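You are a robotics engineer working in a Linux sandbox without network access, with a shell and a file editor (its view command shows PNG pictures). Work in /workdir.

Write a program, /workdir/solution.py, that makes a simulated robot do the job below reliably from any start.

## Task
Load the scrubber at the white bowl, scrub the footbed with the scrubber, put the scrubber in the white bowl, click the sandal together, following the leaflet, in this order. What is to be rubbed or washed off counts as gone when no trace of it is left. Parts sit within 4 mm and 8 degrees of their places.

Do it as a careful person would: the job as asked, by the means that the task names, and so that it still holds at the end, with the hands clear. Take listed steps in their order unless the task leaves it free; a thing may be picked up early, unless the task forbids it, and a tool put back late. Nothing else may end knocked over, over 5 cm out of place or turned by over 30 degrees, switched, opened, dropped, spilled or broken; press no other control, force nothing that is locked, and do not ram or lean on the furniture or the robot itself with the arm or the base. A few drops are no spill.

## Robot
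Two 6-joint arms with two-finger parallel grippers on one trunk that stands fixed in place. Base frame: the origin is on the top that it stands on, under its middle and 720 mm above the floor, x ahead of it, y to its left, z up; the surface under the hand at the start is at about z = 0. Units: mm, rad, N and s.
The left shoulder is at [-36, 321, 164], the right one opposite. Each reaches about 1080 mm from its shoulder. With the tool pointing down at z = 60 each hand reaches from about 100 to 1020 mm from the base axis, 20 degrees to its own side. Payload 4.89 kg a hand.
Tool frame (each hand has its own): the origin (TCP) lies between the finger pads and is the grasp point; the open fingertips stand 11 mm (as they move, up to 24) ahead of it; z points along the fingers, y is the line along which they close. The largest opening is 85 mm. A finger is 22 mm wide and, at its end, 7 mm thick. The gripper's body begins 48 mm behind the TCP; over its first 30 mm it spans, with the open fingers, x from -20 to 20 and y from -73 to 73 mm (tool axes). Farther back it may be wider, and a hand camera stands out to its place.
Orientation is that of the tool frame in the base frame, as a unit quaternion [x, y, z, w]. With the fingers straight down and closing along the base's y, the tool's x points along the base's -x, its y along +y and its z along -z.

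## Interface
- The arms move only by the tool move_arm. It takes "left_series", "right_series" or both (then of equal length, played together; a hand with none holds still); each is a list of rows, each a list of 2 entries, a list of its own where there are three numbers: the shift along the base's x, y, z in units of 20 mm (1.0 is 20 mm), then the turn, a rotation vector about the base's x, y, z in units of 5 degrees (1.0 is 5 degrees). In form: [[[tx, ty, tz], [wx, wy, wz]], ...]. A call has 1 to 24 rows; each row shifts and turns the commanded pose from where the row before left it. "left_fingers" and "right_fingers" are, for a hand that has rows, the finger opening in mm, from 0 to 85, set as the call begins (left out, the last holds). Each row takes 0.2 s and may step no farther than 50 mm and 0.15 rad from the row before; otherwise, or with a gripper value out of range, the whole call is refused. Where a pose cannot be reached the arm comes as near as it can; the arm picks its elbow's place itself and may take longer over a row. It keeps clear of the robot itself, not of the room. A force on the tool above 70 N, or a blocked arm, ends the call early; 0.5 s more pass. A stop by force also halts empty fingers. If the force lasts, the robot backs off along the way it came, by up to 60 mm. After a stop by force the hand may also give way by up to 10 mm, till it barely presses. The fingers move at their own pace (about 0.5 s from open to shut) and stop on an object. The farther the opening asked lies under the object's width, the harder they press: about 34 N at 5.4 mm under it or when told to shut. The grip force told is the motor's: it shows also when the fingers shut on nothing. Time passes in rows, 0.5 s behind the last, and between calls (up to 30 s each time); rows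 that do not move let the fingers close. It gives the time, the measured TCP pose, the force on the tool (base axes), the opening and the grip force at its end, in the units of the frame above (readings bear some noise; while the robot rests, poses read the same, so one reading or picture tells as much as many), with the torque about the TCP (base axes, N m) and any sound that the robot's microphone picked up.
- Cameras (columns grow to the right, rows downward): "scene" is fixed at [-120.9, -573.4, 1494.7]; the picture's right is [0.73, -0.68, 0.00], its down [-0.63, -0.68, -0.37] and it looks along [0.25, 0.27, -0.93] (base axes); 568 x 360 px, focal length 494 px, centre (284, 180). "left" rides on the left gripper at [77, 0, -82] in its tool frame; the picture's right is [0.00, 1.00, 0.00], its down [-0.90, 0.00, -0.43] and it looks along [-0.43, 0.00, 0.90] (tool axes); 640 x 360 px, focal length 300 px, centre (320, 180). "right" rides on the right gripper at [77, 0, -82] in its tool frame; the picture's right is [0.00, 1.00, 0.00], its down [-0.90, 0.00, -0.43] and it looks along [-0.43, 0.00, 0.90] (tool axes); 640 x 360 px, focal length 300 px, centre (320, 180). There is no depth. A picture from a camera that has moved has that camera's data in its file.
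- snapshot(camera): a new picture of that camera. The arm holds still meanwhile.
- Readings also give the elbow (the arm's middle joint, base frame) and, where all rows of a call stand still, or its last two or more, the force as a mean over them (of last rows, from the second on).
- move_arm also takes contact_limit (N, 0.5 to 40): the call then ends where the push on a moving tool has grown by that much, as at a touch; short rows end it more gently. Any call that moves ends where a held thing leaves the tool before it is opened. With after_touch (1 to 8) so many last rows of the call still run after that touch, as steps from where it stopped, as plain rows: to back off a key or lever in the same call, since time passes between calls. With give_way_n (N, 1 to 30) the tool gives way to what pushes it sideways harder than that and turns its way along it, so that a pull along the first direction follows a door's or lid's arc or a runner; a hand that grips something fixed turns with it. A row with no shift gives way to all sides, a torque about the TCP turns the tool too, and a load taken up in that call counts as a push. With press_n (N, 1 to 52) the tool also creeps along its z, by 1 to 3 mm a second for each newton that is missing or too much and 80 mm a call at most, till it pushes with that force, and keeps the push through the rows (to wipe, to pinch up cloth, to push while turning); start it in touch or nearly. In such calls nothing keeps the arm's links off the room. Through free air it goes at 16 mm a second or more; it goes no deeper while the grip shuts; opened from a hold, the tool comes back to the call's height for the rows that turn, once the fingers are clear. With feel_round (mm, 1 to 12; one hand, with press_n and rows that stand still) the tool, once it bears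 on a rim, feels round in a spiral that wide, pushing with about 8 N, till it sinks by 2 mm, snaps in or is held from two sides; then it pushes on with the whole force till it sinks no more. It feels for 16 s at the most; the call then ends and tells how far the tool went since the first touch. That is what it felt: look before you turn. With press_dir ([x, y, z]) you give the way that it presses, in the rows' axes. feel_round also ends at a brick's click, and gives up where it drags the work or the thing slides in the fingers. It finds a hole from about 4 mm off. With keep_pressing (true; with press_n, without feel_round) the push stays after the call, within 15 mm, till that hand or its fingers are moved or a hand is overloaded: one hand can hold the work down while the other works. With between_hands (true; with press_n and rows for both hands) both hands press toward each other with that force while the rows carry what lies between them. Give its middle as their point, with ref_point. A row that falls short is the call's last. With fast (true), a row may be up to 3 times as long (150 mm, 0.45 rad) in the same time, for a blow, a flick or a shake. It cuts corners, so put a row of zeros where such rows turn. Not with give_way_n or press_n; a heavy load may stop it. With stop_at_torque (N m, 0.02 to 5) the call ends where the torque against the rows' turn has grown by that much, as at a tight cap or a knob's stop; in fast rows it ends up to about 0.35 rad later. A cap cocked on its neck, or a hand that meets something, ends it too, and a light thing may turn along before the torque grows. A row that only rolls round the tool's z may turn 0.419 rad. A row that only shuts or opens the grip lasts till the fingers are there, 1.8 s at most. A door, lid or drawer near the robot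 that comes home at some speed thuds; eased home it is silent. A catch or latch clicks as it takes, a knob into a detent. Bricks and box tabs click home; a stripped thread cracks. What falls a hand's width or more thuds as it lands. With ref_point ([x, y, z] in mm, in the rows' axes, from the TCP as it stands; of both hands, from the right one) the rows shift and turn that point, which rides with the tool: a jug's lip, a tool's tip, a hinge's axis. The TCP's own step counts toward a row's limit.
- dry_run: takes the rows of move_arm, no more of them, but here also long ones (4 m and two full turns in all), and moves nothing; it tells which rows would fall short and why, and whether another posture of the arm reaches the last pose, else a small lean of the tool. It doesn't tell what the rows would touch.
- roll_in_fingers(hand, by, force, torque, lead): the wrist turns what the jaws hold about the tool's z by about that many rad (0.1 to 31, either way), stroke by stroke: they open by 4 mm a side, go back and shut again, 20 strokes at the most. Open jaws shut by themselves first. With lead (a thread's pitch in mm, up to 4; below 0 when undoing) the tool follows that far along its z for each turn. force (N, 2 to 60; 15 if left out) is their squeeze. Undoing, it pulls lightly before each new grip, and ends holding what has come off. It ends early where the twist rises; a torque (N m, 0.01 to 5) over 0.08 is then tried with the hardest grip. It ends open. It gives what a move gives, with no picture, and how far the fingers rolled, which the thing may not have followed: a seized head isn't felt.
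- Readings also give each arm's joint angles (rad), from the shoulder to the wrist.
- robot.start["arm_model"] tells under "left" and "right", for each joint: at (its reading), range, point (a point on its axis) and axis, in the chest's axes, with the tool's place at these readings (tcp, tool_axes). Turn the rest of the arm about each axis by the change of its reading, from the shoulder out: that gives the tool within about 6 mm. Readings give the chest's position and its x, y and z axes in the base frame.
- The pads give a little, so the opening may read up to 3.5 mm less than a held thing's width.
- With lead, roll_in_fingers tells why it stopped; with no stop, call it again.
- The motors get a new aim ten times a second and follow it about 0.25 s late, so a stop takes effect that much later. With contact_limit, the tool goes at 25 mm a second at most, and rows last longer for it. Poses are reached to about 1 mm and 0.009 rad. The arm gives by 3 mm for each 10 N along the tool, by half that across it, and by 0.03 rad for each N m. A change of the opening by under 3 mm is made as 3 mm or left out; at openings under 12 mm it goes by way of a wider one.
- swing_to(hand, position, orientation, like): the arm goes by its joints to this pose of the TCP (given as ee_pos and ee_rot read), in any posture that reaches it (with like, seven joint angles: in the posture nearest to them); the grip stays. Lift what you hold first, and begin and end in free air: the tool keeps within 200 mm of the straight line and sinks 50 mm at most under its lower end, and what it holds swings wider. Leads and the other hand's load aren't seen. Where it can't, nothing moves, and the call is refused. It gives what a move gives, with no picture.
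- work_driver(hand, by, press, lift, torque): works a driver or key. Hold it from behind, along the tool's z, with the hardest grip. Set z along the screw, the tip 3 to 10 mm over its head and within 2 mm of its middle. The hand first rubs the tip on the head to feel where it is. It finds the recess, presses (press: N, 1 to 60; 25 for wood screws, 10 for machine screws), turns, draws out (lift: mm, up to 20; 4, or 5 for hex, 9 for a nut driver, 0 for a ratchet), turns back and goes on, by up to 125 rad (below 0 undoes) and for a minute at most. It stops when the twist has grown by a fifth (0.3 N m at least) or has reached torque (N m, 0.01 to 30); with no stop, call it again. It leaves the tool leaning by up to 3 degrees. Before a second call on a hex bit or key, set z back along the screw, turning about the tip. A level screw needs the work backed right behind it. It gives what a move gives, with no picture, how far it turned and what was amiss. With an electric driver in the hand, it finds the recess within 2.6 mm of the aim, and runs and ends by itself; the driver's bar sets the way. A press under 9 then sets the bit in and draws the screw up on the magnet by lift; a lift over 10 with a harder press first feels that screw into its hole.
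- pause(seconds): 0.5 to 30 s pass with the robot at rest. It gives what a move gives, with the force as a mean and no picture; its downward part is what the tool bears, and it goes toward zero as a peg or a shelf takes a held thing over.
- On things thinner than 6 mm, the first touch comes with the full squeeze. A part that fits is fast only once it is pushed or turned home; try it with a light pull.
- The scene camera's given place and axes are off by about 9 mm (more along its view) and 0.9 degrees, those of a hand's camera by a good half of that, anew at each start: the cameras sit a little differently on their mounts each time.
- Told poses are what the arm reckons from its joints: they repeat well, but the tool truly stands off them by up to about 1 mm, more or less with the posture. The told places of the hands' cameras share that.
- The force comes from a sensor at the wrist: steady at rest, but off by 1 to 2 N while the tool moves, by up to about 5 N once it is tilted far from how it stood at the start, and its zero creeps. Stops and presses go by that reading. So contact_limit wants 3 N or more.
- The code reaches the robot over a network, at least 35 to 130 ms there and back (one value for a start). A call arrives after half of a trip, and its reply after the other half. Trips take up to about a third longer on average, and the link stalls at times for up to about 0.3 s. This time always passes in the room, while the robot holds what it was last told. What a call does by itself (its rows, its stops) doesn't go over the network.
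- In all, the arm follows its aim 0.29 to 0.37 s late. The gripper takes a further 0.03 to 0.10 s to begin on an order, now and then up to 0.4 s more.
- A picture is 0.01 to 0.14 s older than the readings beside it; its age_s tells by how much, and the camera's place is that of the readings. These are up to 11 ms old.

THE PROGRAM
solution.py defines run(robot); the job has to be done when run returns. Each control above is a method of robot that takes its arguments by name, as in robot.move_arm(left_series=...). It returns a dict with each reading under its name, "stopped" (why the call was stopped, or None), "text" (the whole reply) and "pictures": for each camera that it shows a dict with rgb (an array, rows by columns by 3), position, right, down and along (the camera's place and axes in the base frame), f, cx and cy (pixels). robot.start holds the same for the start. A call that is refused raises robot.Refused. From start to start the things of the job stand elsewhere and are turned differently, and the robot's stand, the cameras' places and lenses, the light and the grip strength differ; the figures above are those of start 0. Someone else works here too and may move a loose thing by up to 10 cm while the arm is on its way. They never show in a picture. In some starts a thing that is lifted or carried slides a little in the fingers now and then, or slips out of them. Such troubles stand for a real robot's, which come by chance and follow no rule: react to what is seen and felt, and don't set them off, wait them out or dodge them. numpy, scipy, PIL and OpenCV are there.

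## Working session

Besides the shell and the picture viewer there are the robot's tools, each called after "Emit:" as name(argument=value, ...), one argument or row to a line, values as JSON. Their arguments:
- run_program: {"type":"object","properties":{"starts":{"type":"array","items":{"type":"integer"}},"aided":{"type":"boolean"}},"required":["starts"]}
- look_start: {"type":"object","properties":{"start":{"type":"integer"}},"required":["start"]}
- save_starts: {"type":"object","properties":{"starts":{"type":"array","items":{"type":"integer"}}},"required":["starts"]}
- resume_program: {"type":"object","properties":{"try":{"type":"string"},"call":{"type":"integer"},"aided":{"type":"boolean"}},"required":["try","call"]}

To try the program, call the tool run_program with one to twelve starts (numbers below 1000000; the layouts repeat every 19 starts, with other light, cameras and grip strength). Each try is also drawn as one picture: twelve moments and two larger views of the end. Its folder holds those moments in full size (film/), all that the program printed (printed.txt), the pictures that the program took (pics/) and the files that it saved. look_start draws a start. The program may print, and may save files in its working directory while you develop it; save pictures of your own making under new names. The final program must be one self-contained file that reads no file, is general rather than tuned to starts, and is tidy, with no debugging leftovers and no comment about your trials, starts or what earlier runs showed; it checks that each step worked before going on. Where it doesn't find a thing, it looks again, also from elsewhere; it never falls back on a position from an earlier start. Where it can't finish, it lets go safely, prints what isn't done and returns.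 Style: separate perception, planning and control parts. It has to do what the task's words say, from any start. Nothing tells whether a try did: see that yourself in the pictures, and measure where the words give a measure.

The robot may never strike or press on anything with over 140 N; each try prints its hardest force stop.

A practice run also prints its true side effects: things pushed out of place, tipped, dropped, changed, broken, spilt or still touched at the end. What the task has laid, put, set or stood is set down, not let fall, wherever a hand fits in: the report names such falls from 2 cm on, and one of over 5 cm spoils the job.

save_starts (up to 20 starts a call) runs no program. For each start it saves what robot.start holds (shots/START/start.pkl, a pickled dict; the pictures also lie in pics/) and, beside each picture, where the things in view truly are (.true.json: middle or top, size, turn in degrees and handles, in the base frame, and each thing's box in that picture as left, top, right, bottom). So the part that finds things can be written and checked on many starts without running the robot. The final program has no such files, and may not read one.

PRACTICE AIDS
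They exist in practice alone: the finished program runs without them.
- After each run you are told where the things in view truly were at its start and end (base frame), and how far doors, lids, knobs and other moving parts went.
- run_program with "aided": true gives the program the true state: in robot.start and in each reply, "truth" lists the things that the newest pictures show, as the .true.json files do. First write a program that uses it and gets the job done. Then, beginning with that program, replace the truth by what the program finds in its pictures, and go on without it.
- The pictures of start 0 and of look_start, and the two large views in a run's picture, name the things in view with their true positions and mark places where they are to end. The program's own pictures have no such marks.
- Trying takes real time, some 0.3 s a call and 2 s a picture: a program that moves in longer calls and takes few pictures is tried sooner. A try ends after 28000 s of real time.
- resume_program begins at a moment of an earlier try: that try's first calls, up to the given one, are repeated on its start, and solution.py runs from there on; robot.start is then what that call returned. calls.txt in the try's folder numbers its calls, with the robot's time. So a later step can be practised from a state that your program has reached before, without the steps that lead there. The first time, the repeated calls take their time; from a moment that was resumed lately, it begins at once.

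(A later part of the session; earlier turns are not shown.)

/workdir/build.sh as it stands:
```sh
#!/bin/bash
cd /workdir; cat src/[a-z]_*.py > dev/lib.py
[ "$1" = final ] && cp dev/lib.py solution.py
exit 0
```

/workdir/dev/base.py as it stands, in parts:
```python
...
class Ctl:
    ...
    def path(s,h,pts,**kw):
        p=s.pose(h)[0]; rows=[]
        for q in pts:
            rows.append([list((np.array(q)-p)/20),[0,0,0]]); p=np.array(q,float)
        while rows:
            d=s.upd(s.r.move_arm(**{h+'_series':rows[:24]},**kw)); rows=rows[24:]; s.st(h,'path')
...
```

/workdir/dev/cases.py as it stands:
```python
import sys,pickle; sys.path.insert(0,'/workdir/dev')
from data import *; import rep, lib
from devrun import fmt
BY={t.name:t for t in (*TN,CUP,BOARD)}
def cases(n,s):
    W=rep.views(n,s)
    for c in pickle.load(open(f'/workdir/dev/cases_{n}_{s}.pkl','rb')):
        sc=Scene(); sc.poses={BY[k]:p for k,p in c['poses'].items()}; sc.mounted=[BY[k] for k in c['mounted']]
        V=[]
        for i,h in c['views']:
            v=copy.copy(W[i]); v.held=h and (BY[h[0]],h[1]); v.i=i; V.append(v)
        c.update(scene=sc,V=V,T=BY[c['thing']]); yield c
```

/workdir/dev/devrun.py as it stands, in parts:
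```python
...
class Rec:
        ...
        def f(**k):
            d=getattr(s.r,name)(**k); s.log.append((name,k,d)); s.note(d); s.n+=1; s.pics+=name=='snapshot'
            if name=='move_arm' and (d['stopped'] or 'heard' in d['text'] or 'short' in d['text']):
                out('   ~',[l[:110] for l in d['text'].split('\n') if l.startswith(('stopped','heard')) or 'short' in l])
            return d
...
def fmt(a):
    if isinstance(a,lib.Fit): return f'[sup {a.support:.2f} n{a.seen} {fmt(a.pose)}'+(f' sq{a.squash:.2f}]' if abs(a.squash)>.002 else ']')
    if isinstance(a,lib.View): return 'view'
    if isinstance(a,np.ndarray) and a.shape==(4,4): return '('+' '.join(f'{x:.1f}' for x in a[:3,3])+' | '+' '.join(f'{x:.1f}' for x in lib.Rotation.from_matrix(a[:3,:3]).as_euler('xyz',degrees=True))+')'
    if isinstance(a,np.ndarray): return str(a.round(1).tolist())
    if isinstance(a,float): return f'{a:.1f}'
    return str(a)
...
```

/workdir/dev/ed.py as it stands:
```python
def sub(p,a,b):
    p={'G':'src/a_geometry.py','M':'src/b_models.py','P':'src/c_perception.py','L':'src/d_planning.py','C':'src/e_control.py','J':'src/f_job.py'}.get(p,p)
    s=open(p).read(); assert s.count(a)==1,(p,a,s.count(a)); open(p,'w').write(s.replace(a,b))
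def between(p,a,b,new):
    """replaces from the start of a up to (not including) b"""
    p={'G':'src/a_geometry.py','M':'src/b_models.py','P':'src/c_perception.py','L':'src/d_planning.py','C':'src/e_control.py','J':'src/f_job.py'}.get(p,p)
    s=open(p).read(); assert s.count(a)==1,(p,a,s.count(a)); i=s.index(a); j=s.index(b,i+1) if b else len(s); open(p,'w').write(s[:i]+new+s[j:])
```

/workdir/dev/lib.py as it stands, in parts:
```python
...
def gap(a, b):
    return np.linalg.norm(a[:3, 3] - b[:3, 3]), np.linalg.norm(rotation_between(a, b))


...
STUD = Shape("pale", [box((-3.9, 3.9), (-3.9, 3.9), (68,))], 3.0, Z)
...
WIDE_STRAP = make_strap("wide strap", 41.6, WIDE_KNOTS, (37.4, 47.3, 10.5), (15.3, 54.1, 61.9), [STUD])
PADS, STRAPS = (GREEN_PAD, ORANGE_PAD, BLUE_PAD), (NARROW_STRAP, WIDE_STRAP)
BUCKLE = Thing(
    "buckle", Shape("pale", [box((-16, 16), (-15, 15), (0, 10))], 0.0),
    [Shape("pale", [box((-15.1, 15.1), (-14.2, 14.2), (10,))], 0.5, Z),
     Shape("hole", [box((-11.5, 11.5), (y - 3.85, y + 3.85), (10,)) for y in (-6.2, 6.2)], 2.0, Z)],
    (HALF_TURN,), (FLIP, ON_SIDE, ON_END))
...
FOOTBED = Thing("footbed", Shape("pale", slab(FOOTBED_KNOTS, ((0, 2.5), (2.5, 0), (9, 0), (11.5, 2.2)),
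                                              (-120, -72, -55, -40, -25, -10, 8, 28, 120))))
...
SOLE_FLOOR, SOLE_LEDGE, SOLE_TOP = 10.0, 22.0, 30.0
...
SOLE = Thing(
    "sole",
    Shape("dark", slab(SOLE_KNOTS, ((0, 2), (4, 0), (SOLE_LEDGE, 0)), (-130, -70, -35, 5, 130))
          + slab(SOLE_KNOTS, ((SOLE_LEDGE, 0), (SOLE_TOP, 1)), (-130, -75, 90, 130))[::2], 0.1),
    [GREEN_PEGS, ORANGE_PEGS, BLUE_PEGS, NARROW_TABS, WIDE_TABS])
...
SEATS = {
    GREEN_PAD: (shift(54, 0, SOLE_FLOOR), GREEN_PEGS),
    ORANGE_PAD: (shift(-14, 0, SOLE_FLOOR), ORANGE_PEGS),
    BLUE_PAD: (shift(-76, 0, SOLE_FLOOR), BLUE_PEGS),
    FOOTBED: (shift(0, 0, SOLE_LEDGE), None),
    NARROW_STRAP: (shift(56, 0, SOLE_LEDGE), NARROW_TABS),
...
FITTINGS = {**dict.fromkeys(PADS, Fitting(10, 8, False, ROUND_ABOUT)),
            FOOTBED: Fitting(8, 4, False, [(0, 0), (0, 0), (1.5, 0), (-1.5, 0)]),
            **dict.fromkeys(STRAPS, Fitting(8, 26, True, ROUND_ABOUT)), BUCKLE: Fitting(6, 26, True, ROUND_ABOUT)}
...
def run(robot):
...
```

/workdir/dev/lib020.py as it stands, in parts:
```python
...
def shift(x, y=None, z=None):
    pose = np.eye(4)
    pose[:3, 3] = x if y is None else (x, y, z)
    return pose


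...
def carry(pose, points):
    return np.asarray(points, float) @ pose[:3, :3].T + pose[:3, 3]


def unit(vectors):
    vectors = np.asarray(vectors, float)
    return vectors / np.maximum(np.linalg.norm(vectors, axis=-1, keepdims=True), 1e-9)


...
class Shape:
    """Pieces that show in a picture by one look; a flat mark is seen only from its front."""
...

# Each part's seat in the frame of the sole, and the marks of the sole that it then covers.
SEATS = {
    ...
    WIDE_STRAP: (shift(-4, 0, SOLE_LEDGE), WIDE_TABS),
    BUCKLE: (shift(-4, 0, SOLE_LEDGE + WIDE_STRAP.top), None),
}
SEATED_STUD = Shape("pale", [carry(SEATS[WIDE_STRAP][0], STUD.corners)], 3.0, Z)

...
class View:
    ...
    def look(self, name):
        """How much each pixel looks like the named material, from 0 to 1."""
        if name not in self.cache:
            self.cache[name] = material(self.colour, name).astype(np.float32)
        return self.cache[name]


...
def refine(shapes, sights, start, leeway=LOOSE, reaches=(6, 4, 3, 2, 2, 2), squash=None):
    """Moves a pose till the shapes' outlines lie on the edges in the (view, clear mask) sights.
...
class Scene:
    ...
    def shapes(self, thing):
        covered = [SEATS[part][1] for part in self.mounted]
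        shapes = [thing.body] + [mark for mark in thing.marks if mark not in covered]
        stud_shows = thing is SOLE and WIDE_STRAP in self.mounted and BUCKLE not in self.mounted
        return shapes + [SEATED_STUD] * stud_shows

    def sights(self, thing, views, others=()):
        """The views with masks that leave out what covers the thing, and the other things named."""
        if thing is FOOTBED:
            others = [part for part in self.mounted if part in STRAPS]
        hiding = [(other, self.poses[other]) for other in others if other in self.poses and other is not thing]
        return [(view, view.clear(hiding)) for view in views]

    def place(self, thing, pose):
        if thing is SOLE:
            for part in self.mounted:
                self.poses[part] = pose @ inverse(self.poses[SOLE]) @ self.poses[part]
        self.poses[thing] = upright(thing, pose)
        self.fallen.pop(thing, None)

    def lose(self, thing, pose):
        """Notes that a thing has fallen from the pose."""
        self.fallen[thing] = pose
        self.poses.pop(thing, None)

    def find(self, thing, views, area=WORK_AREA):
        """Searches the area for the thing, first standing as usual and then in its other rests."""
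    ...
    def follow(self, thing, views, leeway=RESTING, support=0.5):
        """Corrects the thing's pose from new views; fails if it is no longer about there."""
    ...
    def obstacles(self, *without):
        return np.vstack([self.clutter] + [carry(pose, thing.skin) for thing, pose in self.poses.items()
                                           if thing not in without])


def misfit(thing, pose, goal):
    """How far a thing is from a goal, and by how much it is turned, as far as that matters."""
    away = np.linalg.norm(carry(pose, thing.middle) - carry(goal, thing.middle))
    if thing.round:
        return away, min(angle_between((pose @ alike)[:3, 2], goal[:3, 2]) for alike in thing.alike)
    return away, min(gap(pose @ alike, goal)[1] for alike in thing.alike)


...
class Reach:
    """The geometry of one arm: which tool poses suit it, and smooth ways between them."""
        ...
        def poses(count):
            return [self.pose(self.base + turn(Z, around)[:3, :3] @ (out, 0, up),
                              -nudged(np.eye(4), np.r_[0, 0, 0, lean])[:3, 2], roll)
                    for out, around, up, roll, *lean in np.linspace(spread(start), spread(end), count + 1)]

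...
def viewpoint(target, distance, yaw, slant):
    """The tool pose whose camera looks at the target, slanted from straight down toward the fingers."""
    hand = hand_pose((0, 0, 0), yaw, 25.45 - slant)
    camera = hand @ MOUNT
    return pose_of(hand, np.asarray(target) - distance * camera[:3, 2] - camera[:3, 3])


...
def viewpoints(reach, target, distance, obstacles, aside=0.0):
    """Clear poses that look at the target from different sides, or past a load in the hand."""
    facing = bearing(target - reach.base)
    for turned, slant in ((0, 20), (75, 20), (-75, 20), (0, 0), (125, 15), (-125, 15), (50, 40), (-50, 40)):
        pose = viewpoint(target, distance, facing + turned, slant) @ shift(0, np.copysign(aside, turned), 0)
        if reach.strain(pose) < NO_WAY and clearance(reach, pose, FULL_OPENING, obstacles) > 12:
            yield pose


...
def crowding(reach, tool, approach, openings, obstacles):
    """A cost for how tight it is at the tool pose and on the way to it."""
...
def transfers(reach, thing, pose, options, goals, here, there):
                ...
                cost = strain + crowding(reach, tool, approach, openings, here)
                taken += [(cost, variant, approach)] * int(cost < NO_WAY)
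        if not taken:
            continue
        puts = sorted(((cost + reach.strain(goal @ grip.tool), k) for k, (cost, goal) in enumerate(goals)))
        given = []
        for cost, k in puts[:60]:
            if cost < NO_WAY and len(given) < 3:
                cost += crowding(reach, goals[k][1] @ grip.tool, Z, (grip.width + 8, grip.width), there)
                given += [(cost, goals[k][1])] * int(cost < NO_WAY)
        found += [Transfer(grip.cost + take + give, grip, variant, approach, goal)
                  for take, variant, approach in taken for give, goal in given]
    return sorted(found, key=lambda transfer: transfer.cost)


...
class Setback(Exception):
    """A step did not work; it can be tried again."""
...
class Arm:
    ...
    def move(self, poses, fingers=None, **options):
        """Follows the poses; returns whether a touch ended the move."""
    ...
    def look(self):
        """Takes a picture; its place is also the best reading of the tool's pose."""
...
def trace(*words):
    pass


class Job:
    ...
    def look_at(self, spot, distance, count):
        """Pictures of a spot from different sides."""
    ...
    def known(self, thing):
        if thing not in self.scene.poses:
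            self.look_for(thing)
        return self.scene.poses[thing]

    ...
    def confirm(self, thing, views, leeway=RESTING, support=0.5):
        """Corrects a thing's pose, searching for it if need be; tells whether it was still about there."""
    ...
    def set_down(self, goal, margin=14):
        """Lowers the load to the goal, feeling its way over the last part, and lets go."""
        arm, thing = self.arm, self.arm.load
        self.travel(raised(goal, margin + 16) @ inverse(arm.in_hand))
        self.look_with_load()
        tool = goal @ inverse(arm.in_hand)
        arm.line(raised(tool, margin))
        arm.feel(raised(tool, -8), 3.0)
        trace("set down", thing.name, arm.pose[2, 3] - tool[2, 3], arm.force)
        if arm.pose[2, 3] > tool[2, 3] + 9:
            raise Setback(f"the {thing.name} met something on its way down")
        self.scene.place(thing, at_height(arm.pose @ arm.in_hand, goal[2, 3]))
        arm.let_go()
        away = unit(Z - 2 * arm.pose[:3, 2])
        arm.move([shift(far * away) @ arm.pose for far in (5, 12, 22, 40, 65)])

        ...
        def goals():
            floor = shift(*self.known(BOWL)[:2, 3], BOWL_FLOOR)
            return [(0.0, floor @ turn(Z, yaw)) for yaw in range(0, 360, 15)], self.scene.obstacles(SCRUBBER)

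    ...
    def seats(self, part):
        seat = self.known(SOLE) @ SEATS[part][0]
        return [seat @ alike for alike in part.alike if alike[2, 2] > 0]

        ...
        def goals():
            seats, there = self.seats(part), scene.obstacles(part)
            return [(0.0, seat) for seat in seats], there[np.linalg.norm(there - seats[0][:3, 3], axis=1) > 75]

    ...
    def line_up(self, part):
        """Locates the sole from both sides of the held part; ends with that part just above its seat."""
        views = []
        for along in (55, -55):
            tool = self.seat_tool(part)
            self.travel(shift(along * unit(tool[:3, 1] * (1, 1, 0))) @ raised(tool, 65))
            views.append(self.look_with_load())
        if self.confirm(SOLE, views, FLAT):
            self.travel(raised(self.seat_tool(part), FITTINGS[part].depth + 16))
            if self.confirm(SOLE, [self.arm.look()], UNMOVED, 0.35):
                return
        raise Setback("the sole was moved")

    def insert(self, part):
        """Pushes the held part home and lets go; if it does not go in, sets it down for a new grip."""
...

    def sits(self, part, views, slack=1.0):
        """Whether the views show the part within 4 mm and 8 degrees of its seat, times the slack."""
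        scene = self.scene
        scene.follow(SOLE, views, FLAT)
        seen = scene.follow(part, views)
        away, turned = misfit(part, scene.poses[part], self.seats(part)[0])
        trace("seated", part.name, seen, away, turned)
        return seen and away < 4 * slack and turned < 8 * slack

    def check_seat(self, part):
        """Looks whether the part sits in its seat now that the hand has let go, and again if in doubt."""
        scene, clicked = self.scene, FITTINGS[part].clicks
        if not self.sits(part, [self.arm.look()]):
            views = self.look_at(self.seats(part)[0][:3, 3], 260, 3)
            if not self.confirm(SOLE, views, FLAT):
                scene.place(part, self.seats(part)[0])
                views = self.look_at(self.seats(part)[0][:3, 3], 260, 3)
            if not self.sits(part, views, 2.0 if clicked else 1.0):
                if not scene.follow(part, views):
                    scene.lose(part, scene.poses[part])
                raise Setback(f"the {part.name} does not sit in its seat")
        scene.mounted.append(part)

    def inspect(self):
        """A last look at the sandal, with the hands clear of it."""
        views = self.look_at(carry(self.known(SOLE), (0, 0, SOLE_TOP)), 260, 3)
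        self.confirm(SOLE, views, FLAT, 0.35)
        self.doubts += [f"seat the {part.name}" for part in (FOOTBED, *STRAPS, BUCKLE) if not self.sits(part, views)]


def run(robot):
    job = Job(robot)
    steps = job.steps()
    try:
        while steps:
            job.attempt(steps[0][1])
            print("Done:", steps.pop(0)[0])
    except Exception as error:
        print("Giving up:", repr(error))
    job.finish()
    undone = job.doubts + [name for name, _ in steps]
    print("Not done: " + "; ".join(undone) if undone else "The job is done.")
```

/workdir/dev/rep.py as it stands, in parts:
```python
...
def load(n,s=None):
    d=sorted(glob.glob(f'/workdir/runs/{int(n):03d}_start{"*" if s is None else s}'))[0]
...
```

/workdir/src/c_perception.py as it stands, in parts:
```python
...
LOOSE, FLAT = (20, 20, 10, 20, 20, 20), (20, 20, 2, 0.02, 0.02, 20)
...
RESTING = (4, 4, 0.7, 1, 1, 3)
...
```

```bash
cd /workdir && cat > /tmp/e2.py <<'EOF'
import sys; sys.path.insert(0,'dev')
from ed import *
sub('M','BUCKLE: (shift(-4, 0, SOLE_LEDGE + WIDE_STRAP.top), None),','BUCKLE: (shift(-4, 0, SOLE_LEDGE + WIDE_STRAP.top), STUD),')
sub('M',"# Each part's seat in the frame of the sole, and the marks of the sole that it then covers.","# Each part's seat in the frame of the sole, and the mark that it then covers.")
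sub('M','''SEATED_STUD = Shape(''','''SEATED_FOOTBED = Shape("pale", [carry(SEATS[FOOTBED][0], piece) for piece in FOOTBED.body.pieces], 0.1)
SEATED_STUD = Shape(''')
sub('P','''        stud_shows = thing is SOLE and WIDE_STRAP in self.mounted and BUCKLE not in self.mounted
        return shapes + [SEATED_STUD] * stud_shows
''','''        if thing is SOLE and FOOTBED in self.mounted:
            shapes.append(SEATED_FOOTBED)
        if thing is SOLE and WIDE_STRAP in self.mounted and STUD not in covered:
            shapes.append(SEATED_STUD)
        return shapes
''')
sub('P','''            others = [part for part in self.mounted if part in STRAPS]
''','''            others = [part for part in self.mounted if part in STRAPS]
        elif thing is WIDE_STRAP and BUCKLE in self.mounted:
            others = [BUCKLE]
''')
sub('J','UNMOVED, 0.35)','UNMOVED, 0.32)')
sub('J','''        away = unit(Z - 2 * arm.pose[:3, 2])
        arm.move([shift(far * away) @ arm.pose for far in (5, 12, 22, 40, 65)])''','''        arm.move([arm.pose @ shift(0, 0, -far) for far in (5, 12, 22, 35, 50, 65)])''')
sub('L','''                cost += crowding(reach, goals[k][1] @ grip.tool, Z, (grip.width + 8, grip.width), there)
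''','''                tool = goals[k][1] @ grip.tool
                cost += max(crowding(reach, tool, way, (grip.width + 8, grip.width), there) for way in (Z, -tool[:3, 2]))
''')
sub('L','''    for turned, slant in ((0, 20), (75, 20), (-75, 20), (0, 0), (125, 15), (-125, 15), (50, 40), (-50, 40)):
        pose = viewpoint(target, distance, facing + turned, slant) @ shift(0, np.copysign(aside, turned), 0)
''','''    angles = (0, 20), (75, 20), (-75, 20), (0, 0), (125, 15), (-125, 15), (50, 40), (-50, 40), (40, -10), (-40, -10)
    for farther, (turned, slant) in itertools.product((0, 60), angles):
        pose = viewpoint(target, distance + farther, facing + turned, slant) @ shift(0, np.copysign(aside, turned), 0)
''')
between('J','    def sits(self, part','def run(robot)','''    def sits(self, part, views, slack=1.0):
        """Whether the views show the part within 4 mm and 8 degrees of its seat, times the slack."""
        seen = self.scene.follow(part, views)
        away, turned = misfit(part, self.scene.poses[part], self.seats(part)[0])
        trace("seated", part.name, seen, away, turned)
        return seen and away < 4 * slack and turned < 8 * slack

    def look_at_sandal(self):
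        """Pictures of the sandal from three sides, taken anew if it has been moved."""
        for _ in range(2):
            views = self.look_at(carry(self.known(SOLE), (0, 0, SOLE_TOP)), 260, 3)
            if self.confirm(SOLE, views, FLAT, 0.42):
                break
        return views

    def check_seat(self, part):
        """Looks whether the part sits in its seat now that the hand has let go, and again if in doubt."""
        scene, views = self.scene, [self.arm.look()]
        scene.follow(SOLE, views, FLAT)
        if not self.sits(part, views):
            views = self.look_at_sandal()
            scene.place(part, min(self.seats(part), key=lambda seat: gap(seat, scene.poses[part])[1]))
            if not self.sits(part, views, 2.0 if FITTINGS[part].clicks else 1.0):
                scene.lose(part, scene.poses[part])
                raise Setback(f"the {part.name} does not sit in its seat")
        scene.mounted.append(part)

    def inspect(self):
        """A last look at the sandal, with the hands clear of it."""
        views = self.look_at_sandal()
        self.doubts += [f"seat the {part.name}" for part in (FOOTBED, *STRAPS, BUCKLE) if not self.sits(part, views)]


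''')
EOF
python3 /tmp/e2.py && ./build.sh && cat > /tmp/t2.py <<'EOF'
import sys; sys.path.insert(0,'/workdir/dev')
from cases import *
for s in (101,102,103,104,105,106):
  for c in cases(20,s):
    if c['T'] is WIDE_STRAP and 'buckle' in c['mounted']:
        sc=c['scene']; f=refine(sc.shapes(WIDE_STRAP),sc.sights(WIDE_STRAP,c['V']),sc.poses[WIDE_STRAP],RESTING); print(s,fmt(f),misfit(WIDE_STRAP,f.pose,sc.poses[SOLE]@SEATS[WIDE_STRAP][0]))
    if c['T'] is SOLE and c['kind']=='find' and c['mounted']:
        sc=c['scene']; print('find',len(c['V']),sc.find(SOLE,c['V'],*c['args']),fmt(sc.poses[SOLE]))
    if s==102 and c['T'] is FOOTBED and c['call']==122:
        R=Reach((60,-420,164),-1); print([fmt(p) for p in viewpoints(R,carry(c['after'],(0,0,11)),230,c['scene'].obstacles())])
EOF
python3 /tmp/t2.py; python3 dev/rep.py 20:102 112 122 | cut -c1-200
```

```text
find 4 True (294.2 -44.1 -0.1 | 0.0 0.0 -89.7)
101 [sup 0.56 n409 (293.3 -39.9 22.2 | -0.4 -0.3 -89.4)] (np.float64(0.8995283373024758), np.float64(0.5001432515507575))
['(218.9 -371.9 153.8 | -180.0 -5.4 -163.2)', '(228.6 -378.9 153.8 | -180.0 -5.4 -88.2)', '(223.1 -360.7 153.8 | -180.0 -5.4 121.8)', '(261.1 -359.1 149.5 | -180.0 -25.4 -163.2)', '(227.2 -368.2 154.2 | 180.0 -10.4 -38.2)', '(227.8 -370.3 154.2 | 180.0 -10.4 71.8)', '(258.4 -322.9 141.7 | -180.0 -35.4 -123.2)', '(278.9 -390.7 141.7 | 180.0 -35.4 156.8)', '(199.2 -377.9 210.2 | -180.0 -5.4 -163.2)', '(229.2 -399.4 210.2 | -180.0 -5.4 -88.2)', '(212.2 -343.3 210.2 | -180.0 -5.4 121.8)', '(261.1 -359.1 209.5 | -180.0 -25.4 -163.2)', '(232.7 -355.6 212.1 | 180.0 -10.4 71.8)', '(264.1 -314.2 200.7 | -180.0 -35.4 -123.2)', '(288.5 -394.8 200.7 | 180.0 -35.4 156.8)']
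102 [sup 0.55 n378 (307.3 -56.3 21.5 | 0.1 -0.3 -85.6)] (np.float64(1.039818276603572), np.float64(0.3958496804217381))
103 [sup 0.54 n379 (258.1 -103.8 22.8 | -0.3 0.6 179.4)] (np.float64(1.5920291374675501), np.float64(0.7164912158975867))
104 [sup 0.52 n370 (212.2 -108.3 22.2 | 0.7 -0.4 7.8)] (np.float64(1.134590349214668), np.float64(0.939625292062168))
find 4 True (315.4 -93.2 0.6 | 0.0 -0.0 93.1)
find 7 True (316.0 -92.5 -0.6 | 0.0 -0.0 93.0)
105 [sup 0.54 n372 (315.9 -96.4 21.7 | 0.3 0.0 -86.7)] (np.float64(0.4261625020544762), np.float64(0.3210860150383498))
106 [sup 0.50 n418 (219.7 -77.5 22.8 | -0.6 -0.6 136.4)] (np.float64(1.0218461444406295), np.float64(0.8916992967787026))
112 move_arm 3 {} [225.2, -269.4, 260.6] F [0.0, -0.4, -1.2] w 24.8 19.2 None
113 move_arm 18 {} [329.8, 279.4, 420.5] F [0.3, -0.4, -0.5] w 24.8 19.3 None
114 dry_run right hand would fall short: row 14, 15, 16 (row 14: the arm would meet the robot's body; short by 18.0 mm and 0.017 rad; no clear posture reaches the last pose from here; it does with the
115 dry_run right hand would fall short: row 17 (row 17: the arm would meet the robot's body; short by 18.0 mm and 0.0 rad; no clear posture reaches the last pose from here; it does with the tool turn
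116 dry_run right hand would fall short: row 14, 15, 16 (row 14: the arm would meet the robot's body; short by 18.0 mm and 0.035 rad; no clear posture reaches the last pose from here; it does with the
117 dry_run every row is in reach
118 move_arm 15 {'right_fingers': 85.0} [261.3, -361.5, 150.1] F [1.1, 0.6, 0.6] w 85.2 0.1 None
119 move_arm 1 {} [261.2, -361.4, 150.1] F [0.8, 0.5, 0.4] w 85.2 0.1 None
120 snapshot
121 dry_run right hand would fall short: row 13 (row 13: the arm would meet the robot's body; short by 7.0 mm and 0.0 rad; no clear posture reaches the last pose from here; it does with the tool turne
122 dry_run right hand would fall short: row 11, 12, 13, 14, 15 (row 11: the arm would meet the robot's body; short by 3.0 mm and 0.227 rad; no clear posture reaches the last pose from here; it does w
```

```bash
cd /workdir && python3 - <<'EOF'
import sys; sys.path.insert(0,'dev')
from ed import *
sub('J','seen = self.scene.follow(part, views)\n        away','seen = self.scene.follow(part, views, support=0.4)\n        away')
import rep
st,log=rep.load(20,101)
print(log[300][2].keys()); print([d for n,k,d in log if n=='snapshot'][56].get('truth')[:2])
EOF
./build.sh
```

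```text
dict_keys(['stopped', 'text', 'clock', 'left_ee_pos', 'left_ee_rot', 'left_contact_force', 'left_mean force', 'left_moment', 'left_grip_width', 'left_gripper_force', 'left_joint angles', 'left_elbow', 'right_ee_pos', 'right_ee_rot', 'right_contact_force', 'right_mean force', 'right_moment', 'right_grip_width', 'right_gripper_force', 'right_joint angles', 'right_elbow', "right joints allow a turn about the tool's z of", 'chest position', 'chest axes', 'truth', 'pictures'])
[{'name': 'scrubber', 'centre': [286.0, 260.0, 48.0], 'size': [34.0, 34.0, 85.0], 'yaw': -51.0, 'tilt': 0, 'foot_top_z': [5.0, 90.0]}, {'name': 'white bowl', 'centre': [286.0, 261.0, 30.0], 'size': [110.0, 108.0, 59.0], 'yaw': 48.0, 'tilt': 0, 'foot_top_z': [0.0, 59.0]}]
```

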